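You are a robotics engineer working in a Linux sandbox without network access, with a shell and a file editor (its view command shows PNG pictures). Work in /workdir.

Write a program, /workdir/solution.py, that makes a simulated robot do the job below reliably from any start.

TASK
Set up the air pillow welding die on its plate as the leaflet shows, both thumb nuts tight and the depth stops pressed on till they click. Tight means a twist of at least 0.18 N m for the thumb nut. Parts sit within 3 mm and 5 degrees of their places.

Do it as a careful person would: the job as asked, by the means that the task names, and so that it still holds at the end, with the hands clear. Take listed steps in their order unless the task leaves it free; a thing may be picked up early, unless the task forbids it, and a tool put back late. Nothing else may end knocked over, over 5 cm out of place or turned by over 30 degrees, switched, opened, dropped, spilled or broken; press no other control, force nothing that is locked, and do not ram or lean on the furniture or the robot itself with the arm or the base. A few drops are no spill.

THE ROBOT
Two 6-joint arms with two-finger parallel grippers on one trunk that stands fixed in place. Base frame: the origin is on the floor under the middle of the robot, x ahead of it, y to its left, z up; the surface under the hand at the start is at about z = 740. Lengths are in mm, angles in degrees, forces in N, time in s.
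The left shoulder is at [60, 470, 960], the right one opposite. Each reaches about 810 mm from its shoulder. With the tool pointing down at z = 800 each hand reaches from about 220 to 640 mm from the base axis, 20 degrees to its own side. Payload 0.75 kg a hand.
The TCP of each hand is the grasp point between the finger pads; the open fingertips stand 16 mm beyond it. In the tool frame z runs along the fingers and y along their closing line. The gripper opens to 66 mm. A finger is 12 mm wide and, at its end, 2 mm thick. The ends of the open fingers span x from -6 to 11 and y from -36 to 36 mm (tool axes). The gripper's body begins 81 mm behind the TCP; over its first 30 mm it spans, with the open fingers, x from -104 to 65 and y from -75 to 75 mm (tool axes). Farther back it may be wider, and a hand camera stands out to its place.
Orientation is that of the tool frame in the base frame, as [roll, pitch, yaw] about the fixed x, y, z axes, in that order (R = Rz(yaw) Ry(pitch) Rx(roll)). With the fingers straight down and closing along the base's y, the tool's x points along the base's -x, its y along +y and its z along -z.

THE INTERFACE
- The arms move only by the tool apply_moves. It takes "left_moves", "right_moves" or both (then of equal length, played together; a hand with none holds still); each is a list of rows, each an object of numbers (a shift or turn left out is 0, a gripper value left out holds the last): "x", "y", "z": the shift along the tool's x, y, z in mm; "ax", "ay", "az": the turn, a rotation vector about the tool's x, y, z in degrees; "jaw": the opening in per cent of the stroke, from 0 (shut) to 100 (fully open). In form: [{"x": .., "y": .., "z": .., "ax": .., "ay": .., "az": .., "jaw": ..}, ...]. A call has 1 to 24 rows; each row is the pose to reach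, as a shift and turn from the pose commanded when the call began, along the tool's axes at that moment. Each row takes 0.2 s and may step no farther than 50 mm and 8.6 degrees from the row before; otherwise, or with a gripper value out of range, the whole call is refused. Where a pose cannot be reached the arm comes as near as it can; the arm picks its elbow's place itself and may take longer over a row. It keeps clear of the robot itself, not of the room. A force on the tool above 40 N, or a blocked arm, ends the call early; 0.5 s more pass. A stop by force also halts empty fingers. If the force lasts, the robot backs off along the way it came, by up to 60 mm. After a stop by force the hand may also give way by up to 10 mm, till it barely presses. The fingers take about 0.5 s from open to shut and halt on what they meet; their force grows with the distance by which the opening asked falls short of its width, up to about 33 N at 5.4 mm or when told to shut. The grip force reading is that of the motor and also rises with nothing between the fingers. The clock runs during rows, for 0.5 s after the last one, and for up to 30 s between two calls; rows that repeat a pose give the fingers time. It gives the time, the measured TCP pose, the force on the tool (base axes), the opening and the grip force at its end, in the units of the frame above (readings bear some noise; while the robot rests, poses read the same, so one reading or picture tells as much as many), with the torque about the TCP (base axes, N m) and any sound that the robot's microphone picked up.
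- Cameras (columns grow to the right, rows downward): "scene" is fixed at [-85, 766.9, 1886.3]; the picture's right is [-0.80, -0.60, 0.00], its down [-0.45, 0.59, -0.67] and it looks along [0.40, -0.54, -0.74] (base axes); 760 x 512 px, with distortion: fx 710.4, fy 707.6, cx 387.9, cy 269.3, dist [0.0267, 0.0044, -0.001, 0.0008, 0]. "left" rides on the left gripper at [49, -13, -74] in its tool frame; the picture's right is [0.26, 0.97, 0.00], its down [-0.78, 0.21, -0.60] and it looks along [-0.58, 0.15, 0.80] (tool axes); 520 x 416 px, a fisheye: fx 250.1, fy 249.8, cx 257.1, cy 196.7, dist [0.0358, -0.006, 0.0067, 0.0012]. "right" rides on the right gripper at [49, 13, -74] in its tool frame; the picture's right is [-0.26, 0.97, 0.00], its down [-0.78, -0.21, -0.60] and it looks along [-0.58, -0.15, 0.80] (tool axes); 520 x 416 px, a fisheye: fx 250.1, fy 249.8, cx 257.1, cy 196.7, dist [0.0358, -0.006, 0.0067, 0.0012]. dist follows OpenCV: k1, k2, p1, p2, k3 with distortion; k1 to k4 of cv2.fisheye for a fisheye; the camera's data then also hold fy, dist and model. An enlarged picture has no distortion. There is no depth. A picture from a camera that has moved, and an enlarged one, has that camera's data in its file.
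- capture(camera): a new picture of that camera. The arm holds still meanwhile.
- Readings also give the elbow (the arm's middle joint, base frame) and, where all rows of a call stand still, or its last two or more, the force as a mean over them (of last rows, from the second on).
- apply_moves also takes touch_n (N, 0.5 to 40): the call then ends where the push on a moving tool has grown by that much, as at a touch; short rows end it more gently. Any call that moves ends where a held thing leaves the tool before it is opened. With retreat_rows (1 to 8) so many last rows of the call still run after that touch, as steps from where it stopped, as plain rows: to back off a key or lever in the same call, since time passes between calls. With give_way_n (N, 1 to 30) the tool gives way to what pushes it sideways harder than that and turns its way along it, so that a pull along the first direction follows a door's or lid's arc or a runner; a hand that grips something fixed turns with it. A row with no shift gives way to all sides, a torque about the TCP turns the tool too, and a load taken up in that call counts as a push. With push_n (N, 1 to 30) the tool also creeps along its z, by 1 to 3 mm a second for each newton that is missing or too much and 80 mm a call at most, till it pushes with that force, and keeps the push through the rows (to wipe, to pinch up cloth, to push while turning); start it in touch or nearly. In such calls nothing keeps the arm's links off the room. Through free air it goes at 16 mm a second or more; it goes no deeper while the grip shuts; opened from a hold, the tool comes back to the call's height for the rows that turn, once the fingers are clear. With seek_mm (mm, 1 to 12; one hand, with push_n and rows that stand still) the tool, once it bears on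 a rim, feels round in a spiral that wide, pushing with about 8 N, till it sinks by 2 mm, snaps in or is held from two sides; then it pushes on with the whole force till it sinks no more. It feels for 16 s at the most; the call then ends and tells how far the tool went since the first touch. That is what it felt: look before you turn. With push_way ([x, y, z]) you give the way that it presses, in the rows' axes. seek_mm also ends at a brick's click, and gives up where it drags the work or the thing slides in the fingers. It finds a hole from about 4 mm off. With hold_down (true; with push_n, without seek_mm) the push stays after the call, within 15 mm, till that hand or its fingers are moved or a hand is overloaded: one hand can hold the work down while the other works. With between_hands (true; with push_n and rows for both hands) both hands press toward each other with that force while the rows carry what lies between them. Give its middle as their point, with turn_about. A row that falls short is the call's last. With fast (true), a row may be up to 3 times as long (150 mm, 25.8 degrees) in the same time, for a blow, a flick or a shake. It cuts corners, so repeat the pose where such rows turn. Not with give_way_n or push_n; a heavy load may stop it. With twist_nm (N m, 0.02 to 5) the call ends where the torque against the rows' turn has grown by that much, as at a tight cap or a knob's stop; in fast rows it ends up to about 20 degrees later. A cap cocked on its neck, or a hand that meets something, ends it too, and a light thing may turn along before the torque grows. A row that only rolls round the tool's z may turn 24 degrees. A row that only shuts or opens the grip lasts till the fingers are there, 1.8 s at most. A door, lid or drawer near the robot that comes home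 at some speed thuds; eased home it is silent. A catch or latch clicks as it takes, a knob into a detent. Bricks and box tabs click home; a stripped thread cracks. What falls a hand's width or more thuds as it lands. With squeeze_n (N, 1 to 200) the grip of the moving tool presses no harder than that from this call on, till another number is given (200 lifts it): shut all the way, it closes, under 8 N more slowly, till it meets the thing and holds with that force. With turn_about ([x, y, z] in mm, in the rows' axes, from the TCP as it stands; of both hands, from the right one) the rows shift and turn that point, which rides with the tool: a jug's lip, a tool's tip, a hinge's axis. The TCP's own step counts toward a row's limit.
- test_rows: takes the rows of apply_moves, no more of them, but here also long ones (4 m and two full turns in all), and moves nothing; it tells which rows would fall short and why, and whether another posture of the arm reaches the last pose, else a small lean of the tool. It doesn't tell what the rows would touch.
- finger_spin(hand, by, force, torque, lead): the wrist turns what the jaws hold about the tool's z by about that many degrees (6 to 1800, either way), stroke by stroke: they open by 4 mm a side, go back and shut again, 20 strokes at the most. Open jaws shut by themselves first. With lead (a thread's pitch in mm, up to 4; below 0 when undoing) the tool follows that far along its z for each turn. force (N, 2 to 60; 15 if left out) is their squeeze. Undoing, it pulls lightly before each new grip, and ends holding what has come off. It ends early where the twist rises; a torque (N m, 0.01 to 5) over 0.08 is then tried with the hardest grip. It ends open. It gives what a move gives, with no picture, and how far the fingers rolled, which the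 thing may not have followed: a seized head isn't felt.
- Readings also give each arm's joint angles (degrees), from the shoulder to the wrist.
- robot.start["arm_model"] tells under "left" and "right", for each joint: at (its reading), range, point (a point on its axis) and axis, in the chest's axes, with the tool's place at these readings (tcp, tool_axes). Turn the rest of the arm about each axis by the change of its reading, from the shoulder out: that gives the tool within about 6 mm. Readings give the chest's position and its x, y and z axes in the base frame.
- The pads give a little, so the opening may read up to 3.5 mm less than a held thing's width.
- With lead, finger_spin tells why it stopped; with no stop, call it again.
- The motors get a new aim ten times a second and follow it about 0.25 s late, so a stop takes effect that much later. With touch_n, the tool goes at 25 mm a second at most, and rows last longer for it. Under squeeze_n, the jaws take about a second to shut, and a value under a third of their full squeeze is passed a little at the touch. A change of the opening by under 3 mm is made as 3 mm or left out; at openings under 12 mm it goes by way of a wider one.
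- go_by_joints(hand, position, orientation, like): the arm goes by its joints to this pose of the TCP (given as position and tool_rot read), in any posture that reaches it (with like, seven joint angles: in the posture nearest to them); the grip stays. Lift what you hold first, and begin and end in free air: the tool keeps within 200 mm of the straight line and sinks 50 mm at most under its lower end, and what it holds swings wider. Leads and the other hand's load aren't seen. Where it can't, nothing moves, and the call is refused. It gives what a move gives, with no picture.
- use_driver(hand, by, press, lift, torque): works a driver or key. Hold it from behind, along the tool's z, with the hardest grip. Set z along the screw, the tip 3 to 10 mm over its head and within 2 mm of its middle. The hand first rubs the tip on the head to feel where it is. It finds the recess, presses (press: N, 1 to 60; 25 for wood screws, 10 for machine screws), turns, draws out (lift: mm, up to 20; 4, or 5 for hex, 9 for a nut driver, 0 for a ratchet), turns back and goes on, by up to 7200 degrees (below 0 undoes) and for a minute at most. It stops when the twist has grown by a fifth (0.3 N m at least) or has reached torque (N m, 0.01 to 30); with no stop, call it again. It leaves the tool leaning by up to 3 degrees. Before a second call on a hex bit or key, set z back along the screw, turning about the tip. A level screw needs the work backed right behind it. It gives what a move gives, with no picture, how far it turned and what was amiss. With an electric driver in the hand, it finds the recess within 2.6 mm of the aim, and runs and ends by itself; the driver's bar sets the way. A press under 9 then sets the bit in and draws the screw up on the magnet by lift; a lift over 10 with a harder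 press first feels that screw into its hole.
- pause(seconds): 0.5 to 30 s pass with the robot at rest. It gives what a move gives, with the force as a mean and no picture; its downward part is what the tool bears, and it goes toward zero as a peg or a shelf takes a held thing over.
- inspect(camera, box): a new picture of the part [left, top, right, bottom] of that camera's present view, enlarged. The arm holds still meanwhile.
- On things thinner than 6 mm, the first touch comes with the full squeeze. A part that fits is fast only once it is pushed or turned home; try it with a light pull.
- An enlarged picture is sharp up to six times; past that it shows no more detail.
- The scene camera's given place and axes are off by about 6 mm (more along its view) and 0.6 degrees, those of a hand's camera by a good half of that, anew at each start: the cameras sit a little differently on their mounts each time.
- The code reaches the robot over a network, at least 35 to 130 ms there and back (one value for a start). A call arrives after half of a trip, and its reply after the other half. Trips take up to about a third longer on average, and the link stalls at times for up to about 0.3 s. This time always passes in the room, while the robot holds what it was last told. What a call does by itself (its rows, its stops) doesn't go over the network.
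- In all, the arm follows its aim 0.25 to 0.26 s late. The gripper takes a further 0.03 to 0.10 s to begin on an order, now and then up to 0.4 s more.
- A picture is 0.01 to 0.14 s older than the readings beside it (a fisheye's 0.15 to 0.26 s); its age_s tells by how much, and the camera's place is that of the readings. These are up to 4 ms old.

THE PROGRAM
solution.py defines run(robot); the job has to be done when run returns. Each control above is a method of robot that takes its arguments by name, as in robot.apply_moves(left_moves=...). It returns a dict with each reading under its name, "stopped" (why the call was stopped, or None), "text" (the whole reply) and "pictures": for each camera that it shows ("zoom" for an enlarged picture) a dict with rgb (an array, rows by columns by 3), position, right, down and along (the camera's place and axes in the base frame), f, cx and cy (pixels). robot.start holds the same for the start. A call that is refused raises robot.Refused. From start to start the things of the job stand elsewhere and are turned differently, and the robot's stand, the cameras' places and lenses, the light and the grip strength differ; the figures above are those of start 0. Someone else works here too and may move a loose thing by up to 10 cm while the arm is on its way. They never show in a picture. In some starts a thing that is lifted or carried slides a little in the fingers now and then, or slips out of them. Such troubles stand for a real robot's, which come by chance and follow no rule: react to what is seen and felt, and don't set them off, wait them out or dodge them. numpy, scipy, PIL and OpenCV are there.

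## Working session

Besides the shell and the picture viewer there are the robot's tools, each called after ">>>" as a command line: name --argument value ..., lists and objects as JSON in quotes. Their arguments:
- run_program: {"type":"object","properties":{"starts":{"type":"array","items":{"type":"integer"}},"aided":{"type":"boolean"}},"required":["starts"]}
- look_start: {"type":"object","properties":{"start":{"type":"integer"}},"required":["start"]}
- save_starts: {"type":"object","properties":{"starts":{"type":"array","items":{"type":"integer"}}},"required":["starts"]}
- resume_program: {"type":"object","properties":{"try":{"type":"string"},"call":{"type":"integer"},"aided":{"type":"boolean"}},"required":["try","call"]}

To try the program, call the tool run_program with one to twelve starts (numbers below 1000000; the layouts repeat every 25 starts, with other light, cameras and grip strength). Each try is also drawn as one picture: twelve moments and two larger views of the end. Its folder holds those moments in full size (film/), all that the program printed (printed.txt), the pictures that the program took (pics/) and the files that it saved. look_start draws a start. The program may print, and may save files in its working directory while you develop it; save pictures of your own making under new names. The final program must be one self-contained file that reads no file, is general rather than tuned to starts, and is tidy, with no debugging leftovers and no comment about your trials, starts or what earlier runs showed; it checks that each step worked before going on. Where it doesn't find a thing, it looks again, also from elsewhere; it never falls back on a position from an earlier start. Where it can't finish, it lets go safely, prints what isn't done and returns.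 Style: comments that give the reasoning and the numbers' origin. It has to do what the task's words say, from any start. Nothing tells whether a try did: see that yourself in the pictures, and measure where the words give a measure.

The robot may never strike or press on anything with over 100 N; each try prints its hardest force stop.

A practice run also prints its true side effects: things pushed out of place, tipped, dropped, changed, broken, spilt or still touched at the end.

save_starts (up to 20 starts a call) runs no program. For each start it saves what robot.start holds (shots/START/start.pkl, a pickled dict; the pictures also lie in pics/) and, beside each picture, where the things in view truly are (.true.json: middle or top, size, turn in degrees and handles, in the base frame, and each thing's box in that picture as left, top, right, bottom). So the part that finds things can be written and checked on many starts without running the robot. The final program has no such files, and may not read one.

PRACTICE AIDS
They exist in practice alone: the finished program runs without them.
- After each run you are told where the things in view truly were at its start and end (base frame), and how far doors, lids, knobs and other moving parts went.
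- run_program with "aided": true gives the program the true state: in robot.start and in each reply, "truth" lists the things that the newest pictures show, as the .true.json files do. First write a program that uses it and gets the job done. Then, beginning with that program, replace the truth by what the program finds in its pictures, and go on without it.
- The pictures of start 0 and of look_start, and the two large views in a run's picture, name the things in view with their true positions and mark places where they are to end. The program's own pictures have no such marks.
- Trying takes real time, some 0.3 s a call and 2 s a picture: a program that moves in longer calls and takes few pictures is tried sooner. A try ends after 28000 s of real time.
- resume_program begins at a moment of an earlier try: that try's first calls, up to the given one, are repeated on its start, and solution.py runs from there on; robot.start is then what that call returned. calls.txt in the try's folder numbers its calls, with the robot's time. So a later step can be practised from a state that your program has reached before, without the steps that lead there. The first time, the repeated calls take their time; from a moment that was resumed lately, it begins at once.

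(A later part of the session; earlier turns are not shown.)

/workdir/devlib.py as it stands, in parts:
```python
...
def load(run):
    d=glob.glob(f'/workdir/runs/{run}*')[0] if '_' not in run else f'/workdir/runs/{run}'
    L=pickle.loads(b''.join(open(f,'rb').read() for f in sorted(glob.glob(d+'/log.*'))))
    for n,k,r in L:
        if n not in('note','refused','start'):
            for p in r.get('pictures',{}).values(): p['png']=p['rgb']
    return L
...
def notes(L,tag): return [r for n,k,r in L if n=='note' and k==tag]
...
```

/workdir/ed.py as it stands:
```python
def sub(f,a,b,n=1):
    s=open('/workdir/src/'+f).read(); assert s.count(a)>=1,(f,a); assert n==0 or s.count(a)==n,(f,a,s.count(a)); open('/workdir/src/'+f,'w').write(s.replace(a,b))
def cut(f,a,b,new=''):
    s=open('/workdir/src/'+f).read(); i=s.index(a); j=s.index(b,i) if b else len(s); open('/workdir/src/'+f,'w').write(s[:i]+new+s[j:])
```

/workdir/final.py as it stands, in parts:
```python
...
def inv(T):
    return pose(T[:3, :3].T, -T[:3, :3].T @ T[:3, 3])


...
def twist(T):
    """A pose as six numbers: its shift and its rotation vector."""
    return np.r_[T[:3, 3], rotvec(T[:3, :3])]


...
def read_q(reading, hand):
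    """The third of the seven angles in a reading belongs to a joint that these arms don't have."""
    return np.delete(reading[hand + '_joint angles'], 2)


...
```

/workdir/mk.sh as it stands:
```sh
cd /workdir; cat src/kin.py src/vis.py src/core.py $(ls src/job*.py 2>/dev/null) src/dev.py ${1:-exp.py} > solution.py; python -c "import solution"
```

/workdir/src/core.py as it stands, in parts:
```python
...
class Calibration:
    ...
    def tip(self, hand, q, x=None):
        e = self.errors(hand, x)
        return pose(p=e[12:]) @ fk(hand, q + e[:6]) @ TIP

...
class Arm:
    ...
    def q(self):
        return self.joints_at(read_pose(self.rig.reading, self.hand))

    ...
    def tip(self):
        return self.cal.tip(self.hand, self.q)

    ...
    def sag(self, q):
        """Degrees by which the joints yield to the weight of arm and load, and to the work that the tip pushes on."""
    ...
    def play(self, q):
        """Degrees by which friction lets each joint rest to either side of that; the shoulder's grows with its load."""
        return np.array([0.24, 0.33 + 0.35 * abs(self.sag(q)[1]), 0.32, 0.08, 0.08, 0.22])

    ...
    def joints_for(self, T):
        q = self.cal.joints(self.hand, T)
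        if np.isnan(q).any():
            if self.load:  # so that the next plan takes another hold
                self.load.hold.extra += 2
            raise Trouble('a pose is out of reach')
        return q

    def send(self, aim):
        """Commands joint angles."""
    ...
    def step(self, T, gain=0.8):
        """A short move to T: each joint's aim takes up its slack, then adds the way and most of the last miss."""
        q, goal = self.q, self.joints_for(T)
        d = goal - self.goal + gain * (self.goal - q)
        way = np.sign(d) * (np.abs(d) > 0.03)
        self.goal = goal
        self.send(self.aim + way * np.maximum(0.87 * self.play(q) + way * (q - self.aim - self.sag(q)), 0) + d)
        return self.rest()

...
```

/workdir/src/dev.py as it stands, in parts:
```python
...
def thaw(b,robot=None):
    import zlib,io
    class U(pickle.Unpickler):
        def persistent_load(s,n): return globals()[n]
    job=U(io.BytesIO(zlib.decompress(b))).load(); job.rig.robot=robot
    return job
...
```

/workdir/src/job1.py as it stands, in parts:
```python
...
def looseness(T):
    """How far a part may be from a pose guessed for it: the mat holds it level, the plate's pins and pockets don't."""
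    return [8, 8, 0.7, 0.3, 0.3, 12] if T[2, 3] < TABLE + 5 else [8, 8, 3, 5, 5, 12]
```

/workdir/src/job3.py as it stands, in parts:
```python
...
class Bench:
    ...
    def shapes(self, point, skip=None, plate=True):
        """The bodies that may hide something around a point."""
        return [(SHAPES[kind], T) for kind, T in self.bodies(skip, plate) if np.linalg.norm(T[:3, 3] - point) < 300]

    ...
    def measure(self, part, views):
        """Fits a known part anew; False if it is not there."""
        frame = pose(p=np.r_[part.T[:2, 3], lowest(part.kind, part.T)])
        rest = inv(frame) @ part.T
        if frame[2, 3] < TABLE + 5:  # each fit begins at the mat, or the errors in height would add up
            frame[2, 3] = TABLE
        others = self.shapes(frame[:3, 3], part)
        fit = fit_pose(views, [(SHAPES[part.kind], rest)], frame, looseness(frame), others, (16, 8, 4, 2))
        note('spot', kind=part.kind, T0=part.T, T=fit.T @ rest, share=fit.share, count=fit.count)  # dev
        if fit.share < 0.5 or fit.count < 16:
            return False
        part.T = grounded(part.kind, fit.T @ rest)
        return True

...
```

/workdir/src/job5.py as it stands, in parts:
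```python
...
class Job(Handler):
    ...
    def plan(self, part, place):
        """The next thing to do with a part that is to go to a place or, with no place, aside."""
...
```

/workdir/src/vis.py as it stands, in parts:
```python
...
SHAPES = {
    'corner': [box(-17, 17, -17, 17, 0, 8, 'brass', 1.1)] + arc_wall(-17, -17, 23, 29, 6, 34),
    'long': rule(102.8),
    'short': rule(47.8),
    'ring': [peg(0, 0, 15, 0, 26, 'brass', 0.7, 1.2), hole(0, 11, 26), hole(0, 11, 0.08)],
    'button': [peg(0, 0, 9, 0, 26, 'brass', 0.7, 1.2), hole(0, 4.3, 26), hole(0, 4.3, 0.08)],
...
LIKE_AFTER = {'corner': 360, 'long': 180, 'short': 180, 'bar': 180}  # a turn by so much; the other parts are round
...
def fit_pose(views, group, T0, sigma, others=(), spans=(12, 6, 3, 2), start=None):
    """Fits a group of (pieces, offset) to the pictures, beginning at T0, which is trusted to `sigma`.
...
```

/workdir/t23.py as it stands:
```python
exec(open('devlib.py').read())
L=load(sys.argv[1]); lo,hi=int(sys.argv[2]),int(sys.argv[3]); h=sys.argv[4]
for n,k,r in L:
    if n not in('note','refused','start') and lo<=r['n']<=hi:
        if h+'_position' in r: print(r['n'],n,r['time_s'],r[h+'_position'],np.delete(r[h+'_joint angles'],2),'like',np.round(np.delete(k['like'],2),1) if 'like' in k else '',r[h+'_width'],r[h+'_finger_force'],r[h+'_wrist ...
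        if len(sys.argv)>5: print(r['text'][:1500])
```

```bash
cd /workdir; python t23.py 050_start153 616 660 right | cut -c1-260; python - <<'EOF'
exec(open('/workdir/devlib.py').read())
L=load('050_start153')
for n,k,r in L:
    if n=='refused': print(np.round(k['like'],1),np.round(k['position']))
EOF
sed -n 70,160p src/kin.py
```

```text
617 go_by_joints 726.9 [285.6, -481.4, 975.1] [ -2.6 -23.6 129.8  -0.4  72.8  -1.8] like [ -3.  -23.8 129.4  -0.   72.9  -5.3] 66.0 0.0 [0.5, 0.3, 0.2] [0.03, -0.03, 0.01]  
618 go_by_joints 729.3 [652.2, -344.4, 817.4] [  -1.8   53.5   65.    57.5   58.6 -102.7] like [  -1.5   53.2   63.5   57.9   58.8 -102.6] 66.0 0.1 [-12.6, 0.5, 4.3] [-0.02, 0.13, 0.05]  
619 apply_moves 730.3 [654.3, -344.5, 817.6] [  -1.8   53.8   64.5   57.6   58.6 -102.7] like  40.0 0.1 [-13.2, 0.0, 3.7] [-0.02, -0.13, -0.05]  
622 apply_moves 731.9 [654.4, -344.3, 817.6] [  -1.8   53.8   64.4   57.6   58.6 -102.7] like  32.0 0.1 [-6.7, -0.6, 2.3] [-0.06, 0.04, 0.03]  
623 apply_moves 733.2 [653.1, -345.3, 790.9] [  -2.6   70.2   36.1   50.1   80.3 -103.5] like  32.0 0.1 [-19.4, 1.7, 4.5] [0.07, 0.02, -0.18]  
624 apply_moves 734.1 [653.9, -345.4, 789.9] [  -2.6   70.3   36.    50.    80.1 -104.4] like  32.0 0.0 [1.7, 0.5, 2.7] [-0.01, 0.14, 0.02]  
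625 pause 735.2 [653.6, -345.6, 789.3] [  -2.6   70.3   36.2   50.    80.1 -104.6] like  32.0 0.1 [2.5, 0.0, 2.1] [-0.03, 0.11, 0.03]  
626 apply_moves 736.2 [650.0, -345.7, 783.2] [  -2.6   70.4   37.3   50.    79.8 -105.2] like  32.0 0.1 [6.7, 0.3, 0.6] [0.09, 0.09, -0.07]  
627 pause 737.3 [649.9, -345.8, 783.1] [  -2.6   70.3   37.3   50.    79.8 -105.2] like  32.0 0.0 [5.5, 0.3, 0.7] [0.06, 0.11, -0.1]  
628 apply_moves 738.2 [648.7, -346.1, 786.7] [  -2.6   70.3   36.6   49.7   80.9 -105.2] like  32.0 0.1 [-13.8, 1.7, 4.5] [0.08, -0.07, -0.04]  
629 pause 739.3 [648.7, -346.2, 786.7] [  -2.6   70.3   36.6   49.7   81.  -105.2] like  32.0 0.1 [-8.8, 1.2, 5.2] [0.05, -0.06, -0.07]  
630 apply_moves 740.2 [648.7, -346.3, 786.7] [  -2.6   70.3   36.6   49.7   81.  -105.2] like  32.0 0.0 [-9.6, 0.7, 4.9] [0.09, -0.01, -0.07]  
631 pause 741.3 [648.7, -346.4, 786.6] [  -2.6   70.3   36.6   49.7   81.  -105.2] like  32.0 0.1 [-10.0, 0.4, 4.0] [0.05, -0.03, -0.04]  
632 apply_moves 742.5 [647.7, -346.9, 780.8] [  -2.6   70.4   37.5   49.7   80.2 -105.6] like  32.0 0.0 [0.8, -0.1, 2.8] [0.01, 0.11, -0.02]  
633 pause 743.6 [647.7, -347.0, 780.7] [  -2.7   70.4   37.6   49.7   80.2 -105.6] like  32.0 0.1 [-7.2, 0.8, 4.9] [0.06, 0.07, -0.03]  
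634 apply_moves 744.5 [644.4, -347.2, 774.6] [  -2.7   70.4   38.7   49.8   79.7 -106.1] like  32.0 0.1 [2.3, 0.3, 0.9] [-0.04, -0.13, 0.01]  
635 pause 745.7 [644.3, -347.2, 774.5] [  -2.7   70.4   38.7   49.8   79.8 -106.1] like  32.0 0.4 [0.4, -0.3, 0.5] [-0.04, -0.18, -0.02]  
636 apply_moves 746.7 [639.9, -347.4, 768.9] [  -2.7   70.5   39.8   49.7   79.7 -106.5] like  32.0 0.0 [14.0, -0.4, -3.8] [0.02, -0.07, -0.12]  
637 pause 747.8 [639.4, -347.7, 768.9] [  -2.7   70.5   39.8   49.6   79.9 -106.5] like  32.0 0.0 [1.4, -0.4, -2.0] [0.02, -0.11, -0.13]  
638 apply_moves 748.7 [636.8, -347.5, 772.9] [  -2.7   68.3   43.2   49.6   78.5 -107.4] like  32.0 0.2 [16.8, -0.5, -7.0] [0.03, 0.11, -0.06]  
639 pause 749.8 [636.4, -346.6, 773.4] [  -2.6   68.3   43.2   49.6   78.5 -107.5] like  32.0 0.2 [20.7, -1.3, -7.1] [0.08, 0.08, -0.07]  
640 go_by_joints 750.7 [631.6, -345.9, 773.9] [  -2.6   69.    41.9   49.4   80.9 -108.8] like [ -2.8  97.8 -18.5  50.  100.8 -86.4] 32.0 0.2 [-17.3, 2.9, 4.7] [0.04, 0.01, -0.19]  
641 pause 751.8 [631.6, -346.0, 773.7] [  -2.6   69.1   41.7   49.4   80.9 -109. ] like  32.0 0.0 [-6.4, 0.3, 1.9] [0.03, 0.05, -0.09]  
642 go_by_joints 752.8 [622.8, -346.7, 766.9] [  -2.6   66.    49.4   49.9   76.9 -111. ] like [ -2.9 101.5 -27.   50.2 102.1 -81.7] 32.0 0.0 [18.8, -0.5, -6.1] [-0.02, 0.09, 0.12]  
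643 pause 753.9 [622.7, -346.7, 766.9] [  -2.6   65.9   49.5   49.9   76.9 -111. ] like  32.0 0.0 [17.5, -0.2, -6.4] [0.0, 0.08, 0.05]  
644 go_by_joints 755.0 [599.3, -348.8, 777.2] [  -2.7   57.6   64.1   50.6   71.  -115.8] like [ -2.9 107.7 -41.6  50.  106.6 -75.5] 32.0 0.1 [14.1, 0.3, -6.0] [0.09, 0.11, -0.02]  
645 pause 756.1 [599.3, -349.0, 777.3] [  -2.7   57.5   64.1   50.6   71.  -115.8] like  32.0 0.0 [12.1, -0.4, -4.7] [0.04, 0.07, -0.06]  
646 go_by_joints 757.5 [528.3, -355.8, 776.2] [  -2.7   44.3   90.3   51.9   59.9 -125.2] like [ -2.9 120.5 -67.9  49.3 115.8 -65.4] 32.0 0.0 [9.8, 0.3, -6.2] [0.1, 0.11, -0.06]  
647 pause 758.6 [528.1, -356.2, 776.2] [  -2.7   44.2   90.5   51.9   59.7 -125.2] like  32.0 0.1 [10.5, 0.8, -4.5] [0.12, 0.1, -0.02]  
648 go_by_joints 760.9 [512.6, -419.6, 761.3] [  7.   32.4 106.4  -2.9  27.6 -66.9] like [  -2.9  144.1 -115.3   47.6  134.1  -47.9] 32.0 0.3 [-6.9, -1.1, 2.9] [-0.02, 0.07, -0.03] stopped (right hand): the force on the tool passed its limit at 48 N (the readi
649 pause 762.0 [513.0, -415.7, 761.6] [  7.   32.6 105.8  -1.   28.5 -68. ] like  35.0 0.1 [-3.9, -1.3, 2.3] [-0.03, 0.13, -0.05]  
650 apply_moves 763.3 [519.2, -415.1, 758.3] [  5.7  36.   98.9   4.2  38.1 -72.3] like  34.5 2.4 [2.3, -0.1, 5.7] [0.01, 0.39, 0.01] stopped in row 3 (right hand): the force on the tool passed its limit at 60 N (the readings are from after the stop); the comm
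651 pause 764.4 [520.2, -415.2, 758.7] [  5.8  35.7  99.3   3.7  37.  -72. ] like  38.0 0.5 [4.6, 0.1, 2.7] [0.01, 0.39, 0.05]  
652 apply_moves 765.6 [533.7, -416.5, 757.5] [  3.9  39.1  92.8   9.   43.5 -76.5] like  40.5 0.1 [10.6, 0.6, -1.2] [0.07, 0.08, 0.02] stopped in row 3 (right hand): the force on the tool passed its limit at 46 N (the readings are from after the stop); the com
653 pause 766.7 [532.7, -416.6, 757.6] [  3.9  38.9  93.1   8.9  43.3 -76.5] like  40.5 0.0 [11.1, 1.1, -1.6] [0.08, 0.13, 0.03]  
654 apply_moves 768.1 [551.0, -413.6, 758.4] [  1.6  43.9  83.3  15.5  53.1 -81.1] like  39.5 0.1 [8.7, -0.6, -1.9] [0.03, 0.15, 0.13] stopped in row 4 (right hand): the force on the tool passed its limit at 40 N (the readings are from after the stop); the com
655 pause 769.2 [551.1, -414.0, 758.4] [  1.6  43.9  83.3  15.3  53.1 -81. ] like  37.0 0.0 [-2.9, 1.2, -0.2] [0.02, -0.12, 0.04]  
656 apply_moves 771.3 [650.2, -357.1, 764.4] [  -2.3   70.4   37.9   44.3   77.3 -100.2] like  37.0 0.1 [-21.1, 0.8, 7.0] [-0.14, -0.01, -0.13]  
657 pause 772.5 [651.3, -356.2, 763.8] [  -2.3   70.4   38.1   44.8   76.8 -100.8] like  37.0 0.0 [3.8, -0.4, 1.7] [-0.1, 0.16, 0.06]  
658 apply_moves 773.4 [649.0, -351.0, 766.8] [  -2.3   70.5   38.5   46.9   77.5 -103.9] like  37.0 0.2 [1.8, 0.2, 3.7] [-0.11, 0.12, 0.0]  
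659 pause 774.5 [648.1, -350.6, 765.3] [  -2.3   70.5   38.8   47.    77.4 -104. ] like  37.0 0.1 [2.2, 0.8, 2.4] [-0.09, 0.13, 0.02]  
660 apply_moves 775.5 [647.7, -350.7, 763.6] [  -2.3   70.5   39.1   47.    77.3 -104.4] like  0.0 24.7 [5.2, 0.4, 1.2] [-0.09, 0.14, 0.06]  
[  -2.9   72.1    0.    30.7   49.9   82.9 -103.2] [ 659. -349.  799.]
[  -3.    75.1    0.    26.6   49.5   84.6 -102.9] [ 658. -350.  789.]
[  -3.    77.7    0.    22.7   49.2   86.6 -101.7] [ 656. -351.  781.]
[  -3.1   80.5    0.    17.5   48.9   88.9 -100. ] [ 655. -352.  778.]
[ -3.1  83.2   0.   13.3  48.9  90.2 -98.4] [ 655. -352.  772.]
[ -3.2  85.8   0.    9.   48.9  91.4 -96.8] [ 654. -352.  767.]
[ -3.2  88.4   0.    3.9  48.9  93.3 -94.8] [ 652. -352.  766.]
[ -3.1  91.    0.   -2.1  48.8  95.6 -92.5] [ 649. -353.  770.]
[ -2.5  93.6   0.   -9.   48.8  97.7 -89.8] [ 646. -346.  778.]
[  -2.8   76.2    0.    28.4   50.2   82.3 -104.1] [ 657. -347.  769.]
[  -2.8   76.6    0.    28.6   50.1   83.  -103.8] [ 652. -347.  764.]
[  -2.9   76.5    0.    28.5   49.9   82.3 -103.9] [ 655. -348.  764.]
[  -2.9   76.4    0.    28.5   49.9   82.2 -103.8] [ 656. -348.  765.]
[  -3.2   81.2    0.    21.3   53.9   86.4 -106.2] [ 653. -342.  765.]
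def twist(T):
    """A pose as six numbers: its shift and its rotation vector."""
    return np.r_[T[:3, 3], rotvec(T[:3, :3])]


def untwist(x):
    return pose(rotm(x[3:]), x[:3])


def unit(v):
    return v / np.linalg.norm(v, axis=-1, keepdims=True)


def wrap(a):
    return (a + 180) % 360 - 180


def tool(azimuth, tilt):
    """Fingers down, with their tips leaning by `tilt` towards `azimuth`; they close across that direction."""
    return rz(azimuth) @ ry(180 - tilt)


TIP = pose(p=(3.6, 0, 16))  # the middle of the fingertips in the tool frame


def fk(hand, q):
    """The tool's pose at the joint angles q: waist, shoulder, elbow, forearm roll, wrist pitch, wrist roll."""
    s = SIDE[hand]
    R = rz(-s * q[0]) @ ry(q[1])
    p = SHOULDER[hand] + R @ [UPPER[0], 0, UPPER[1]]
    R = R @ ry(q[2] - 90)
    p = p + R[:, 0] * FORE
    R = R @ rx(-s * q[3]) @ ry(q[4]) @ rx(-s * q[5]) @ ry(90)
    return pose(R, p + R[:, 2] * HAND)


def ik(hand, T):
    """The joint angles, elbow up, for one tool pose or a stack of them; NaN where out of reach."""
    s, upper, kink = SIDE[hand], np.hypot(*UPPER), np.arctan2(*UPPER)
    w = T[..., :3, 3] - T[..., :3, 2] * HAND - SHOULDER[hand]
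    far = np.linalg.norm(w, axis=-1)
    d = np.where(far < upper + FORE, far, np.nan)
    waist, rise = np.arctan2(w[..., 1], w[..., 0]), np.arcsin(w[..., 2] / far)
    shoulder = np.pi / 2 - kink - rise - np.arccos((d * d + upper ** 2 - FORE ** 2) / (2 * upper * d))
    elbow = kink + np.arccos((d * d - upper ** 2 - FORE ** 2) / (2 * upper * FORE))
    # The forearm's axes, and the tool's axes in them, give the wrist's three angles.
    dip = shoulder + elbow - np.pi / 2
    along = np.stack([np.cos(waist) * np.cos(dip), np.sin(waist) * np.cos(dip), -np.sin(dip)], -1)
    across = np.stack([-np.sin(waist), np.cos(waist), 0 * waist], -1)
    M = np.stack([along, across, np.cross(along, across)], -2) @ T[..., :3, :3]
    wrist = (-s * np.arctan2(M[..., 1, 2], -M[..., 2, 2]), np.arccos(np.clip(M[..., 0, 2], -1, 1)),
             -s * np.arctan2(M[..., 0, 1], -M[..., 0, 0]))
    return np.degrees(np.stack([-s * waist, shoulder, elbow, *wrist], -1))


def strain(q):
    """How awkward postures are: a straight elbow or wrist, or a joint near its end; infinite beyond the ends."""
    _, shoulder, elbow, roll, pitch, spin = np.moveaxis(q, -1, 0)
    over = lambda x: np.maximum(x, 0)
    fine = ((shoulder < 69.2) & (elbow > 32) & (elbow < 170) & (pitch > 7) & (pitch < 120)
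            & (abs(roll) < 165) & (abs(spin) < 165))
    return np.where(fine, over(shoulder - 65) + over(50 - elbow) / 12 + over(25 - pitch) / 8
                    + over(abs(spin) - 145) / 10 + abs(roll) / 60, np.inf)


def read_pose(reading, hand):
    turn = Rot.from_euler('xyz', reading[hand + '_tool_rot'], degrees=True)
    return pose(turn.as_matrix(), reading[hand + '_position'])


def read_q(reading, hand):
    """The third of the seven angles in a reading belongs to a joint that these arms don't have."""
    return np.delete(reading[hand + '_joint angles'], 2)


def reach(hand, T):
    """The distance from the shoulder to the wrist; it is 606 mm with the arm stretched."""
    return np.linalg.norm(T[:3, 3] - T[:3, 2] * HAND - SHOULDER[hand])


def bearing(hand, point):
    """The azimuth of a point as seen from a shoulder."""
    x, y, _ = point - SHOULDER[hand]
    return np.degrees(np.arctan2(y, x))


def remoteness(P):
    """How far points are from the nearer shoulder, seen from above."""
    return np.min([np.linalg.norm((P - shoulder)[..., :2], axis=-1) for shoulder in SHOULDER.values()], axis=0)
```

```bash
cd /workdir; cat > t66.py <<'EOF'
exec(open('devlib.py').read())
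Y=[]
for d in sorted(glob.glob(f'runs/{sys.argv[1]}*')):
    L=load(d.split('/')[1]); s=''; ref=0; prev=None
    for n,k,r in L:
        if n=='refused' and 'like' in k and k['like'][1]>69: s+=f" ref({k['like'][1]:.0f})"
        if n=='go_by_joints' and k['like'][1]>70: s+=f" go{r['n']}({k['like'][1]:.1f})"
        if n!='note': continue
        if k=='plan': plan=r
        if k=='spot' and r['kind'] not in LIKE_AFTER and abs(r['T'][2,2])>0.8 and prev=='plan': Y.append(abs(twist(inv(r['T0'])@r['T'])[5]))
        if k=='grasp' and max(r['miss'][0],abs(r['miss'][1]))>1.8: s+=f" miss{r['call']}:{plan['kind']}({r['miss'][0]:.1f},{r['miss'][1]:.1f})"
        prev=k
    print(d[5:],s,flush=True)
print(np.percentile(Y,[10,50,90,100]))
EOF
python t66.py 047; python t66.py 046
```

```text
047_start109  miss739:bar(3.4,3.1)
047_start117 
047_start125 
047_start126 
047_start127 
047_start128  miss1154:nut(1.8,-1.3)
047_start131 
047_start132  miss382:corner(0.6,-2.1)
047_start133 
047_start135 
047_start137 
047_start140 
[0.29 1.47 4.42 9.76]
046_start100 
046_start104 
046_start107 
046_start109 
046_start110 
046_start111 
046_start113 
046_start114  miss1015:stop(3.1,-2.0)
046_start116 
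046_start117 
046_start118  miss1124:nut(1.9,1.6)
046_start119 
[0.15 1.45 4.73 9.27]
```

```bash
cd /workdir; cat > _e.py <<'EOF'
exec(open('ed.py').read())
sub('core.py',"""        if np.isnan(q).any():
            if self.load:""","""        if np.isnan(q).any() or q[1] > 71.5:  # the shoulder joint ends at 70.4 degrees
            if self.load:""")
sub('core.py',"""        self.send(self.aim + way * np.maximum(0.87 * self.play(q) + way * (q - self.aim - self.sag(q)), 0) + d)
""","""        aim = self.aim + way * np.maximum(0.87 * self.play(q) + way * (q - self.aim - self.sag(q)), 0) + d
        due = goal - self.sag(goal)
        self.send(np.clip(aim, due - 3, due + 3))  # the misses of a blocked arm must not add up
""")
sub('job3.py',"""        others = self.shapes(frame[:3, 3], part)
        fit = fit_pose(views, [(SHAPES[part.kind], rest)], frame, looseness(frame), others, (16, 8, 4, 2))
""","""        others, sigma = self.shapes(frame[:3, 3], part), looseness(frame)
        if part.kind not in LIKE_AFTER and abs(part.T[2, 2]) > 0.98:  # round from above: it keeps the turn planned for
            sigma[5] = 0.1
        fit = fit_pose(views, [(SHAPES[part.kind], rest)], frame, sigma, others, (16, 8, 4, 2))
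""")
EOF
python _e.py; cat > t67.py <<'EOF'
exec(open('devlib.py').read())
# how far the aims of steps lie from goal - sag: use q after the pause as stand-in for the goal
D=[]
for d in sorted(glob.glob('runs/047*'))[:6]:
    L=load(d.split('/')[1]); job=thaw(notes(L,'ck')[-1]['state']); E=[e for e in L if e[0] not in('note','refused','start')]; mass=0
    for a,b in zip(E,E[1:]):
        if a[0]=='go_by_joints' and b[0]=='pause':
            h=a[1]['hand']; arm=job.arms[h]; arm.load=None; arm.force=np.zeros(3); q=read_q(b[2],h); D.append(np.r_[np.delete(a[1]['like'],2)-(q-arm.sag(q)),b[2][h+'_finger_force']>10])
D=np.array(D)
for m in (0,1): print(m,(D[:,6]==m).sum(),'\n',np.percentile(D[D[:,6]==m,:6],[0,1,50,99,100],axis=0))
EOF
python t67.py
```

```text
0 599 
 [[-0.45 -1.24 -0.96 -0.74 -0.91 -1.21]
 [-0.37 -1.01 -0.75 -0.4  -0.67 -0.6 ]
 [-0.01  0.66 -0.16  0.02 -0.06  0.04]
 [ 0.4   1.22  0.72  0.39  0.44  0.65]
 [ 0.41  2.    0.99  1.01  0.74  0.88]]
1 759 
 [[-0.49 -1.98 -1.63 -0.77 -0.73 -0.7 ]
 [-0.37 -1.77 -0.75 -0.56 -0.5  -0.58]
 [ 1.84 -0.57  0.46  0.6   0.22  0.26]
 [ 4.5   0.82  0.99  1.77  1.33  1.22]
 [ 4.66  0.96  1.18  1.99  1.63  1.55]]
```

```bash
cd /workdir; cat > _e.py <<'EOF'
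exec(open('ed.py').read())
sub('core.py',"""        due = goal - self.sag(goal)
        self.send(np.clip(aim, due - 3, due + 3))  # the misses of a blocked arm must not add up
""","""        # The misses of a blocked arm must not add up beyond what the joints yield to some 30 N at the tip.
        due, most = goal - self.sag(goal), np.array([9, 4, 4, 5, 5, 5])
        self.send(np.clip(aim, due - most, due + most))
""")
EOF
python _e.py; sh mk.sh; python -c "import solution"; python fin.py
```

```text
used once: []
attrs never read: set()
2048 lines; long: 0
```

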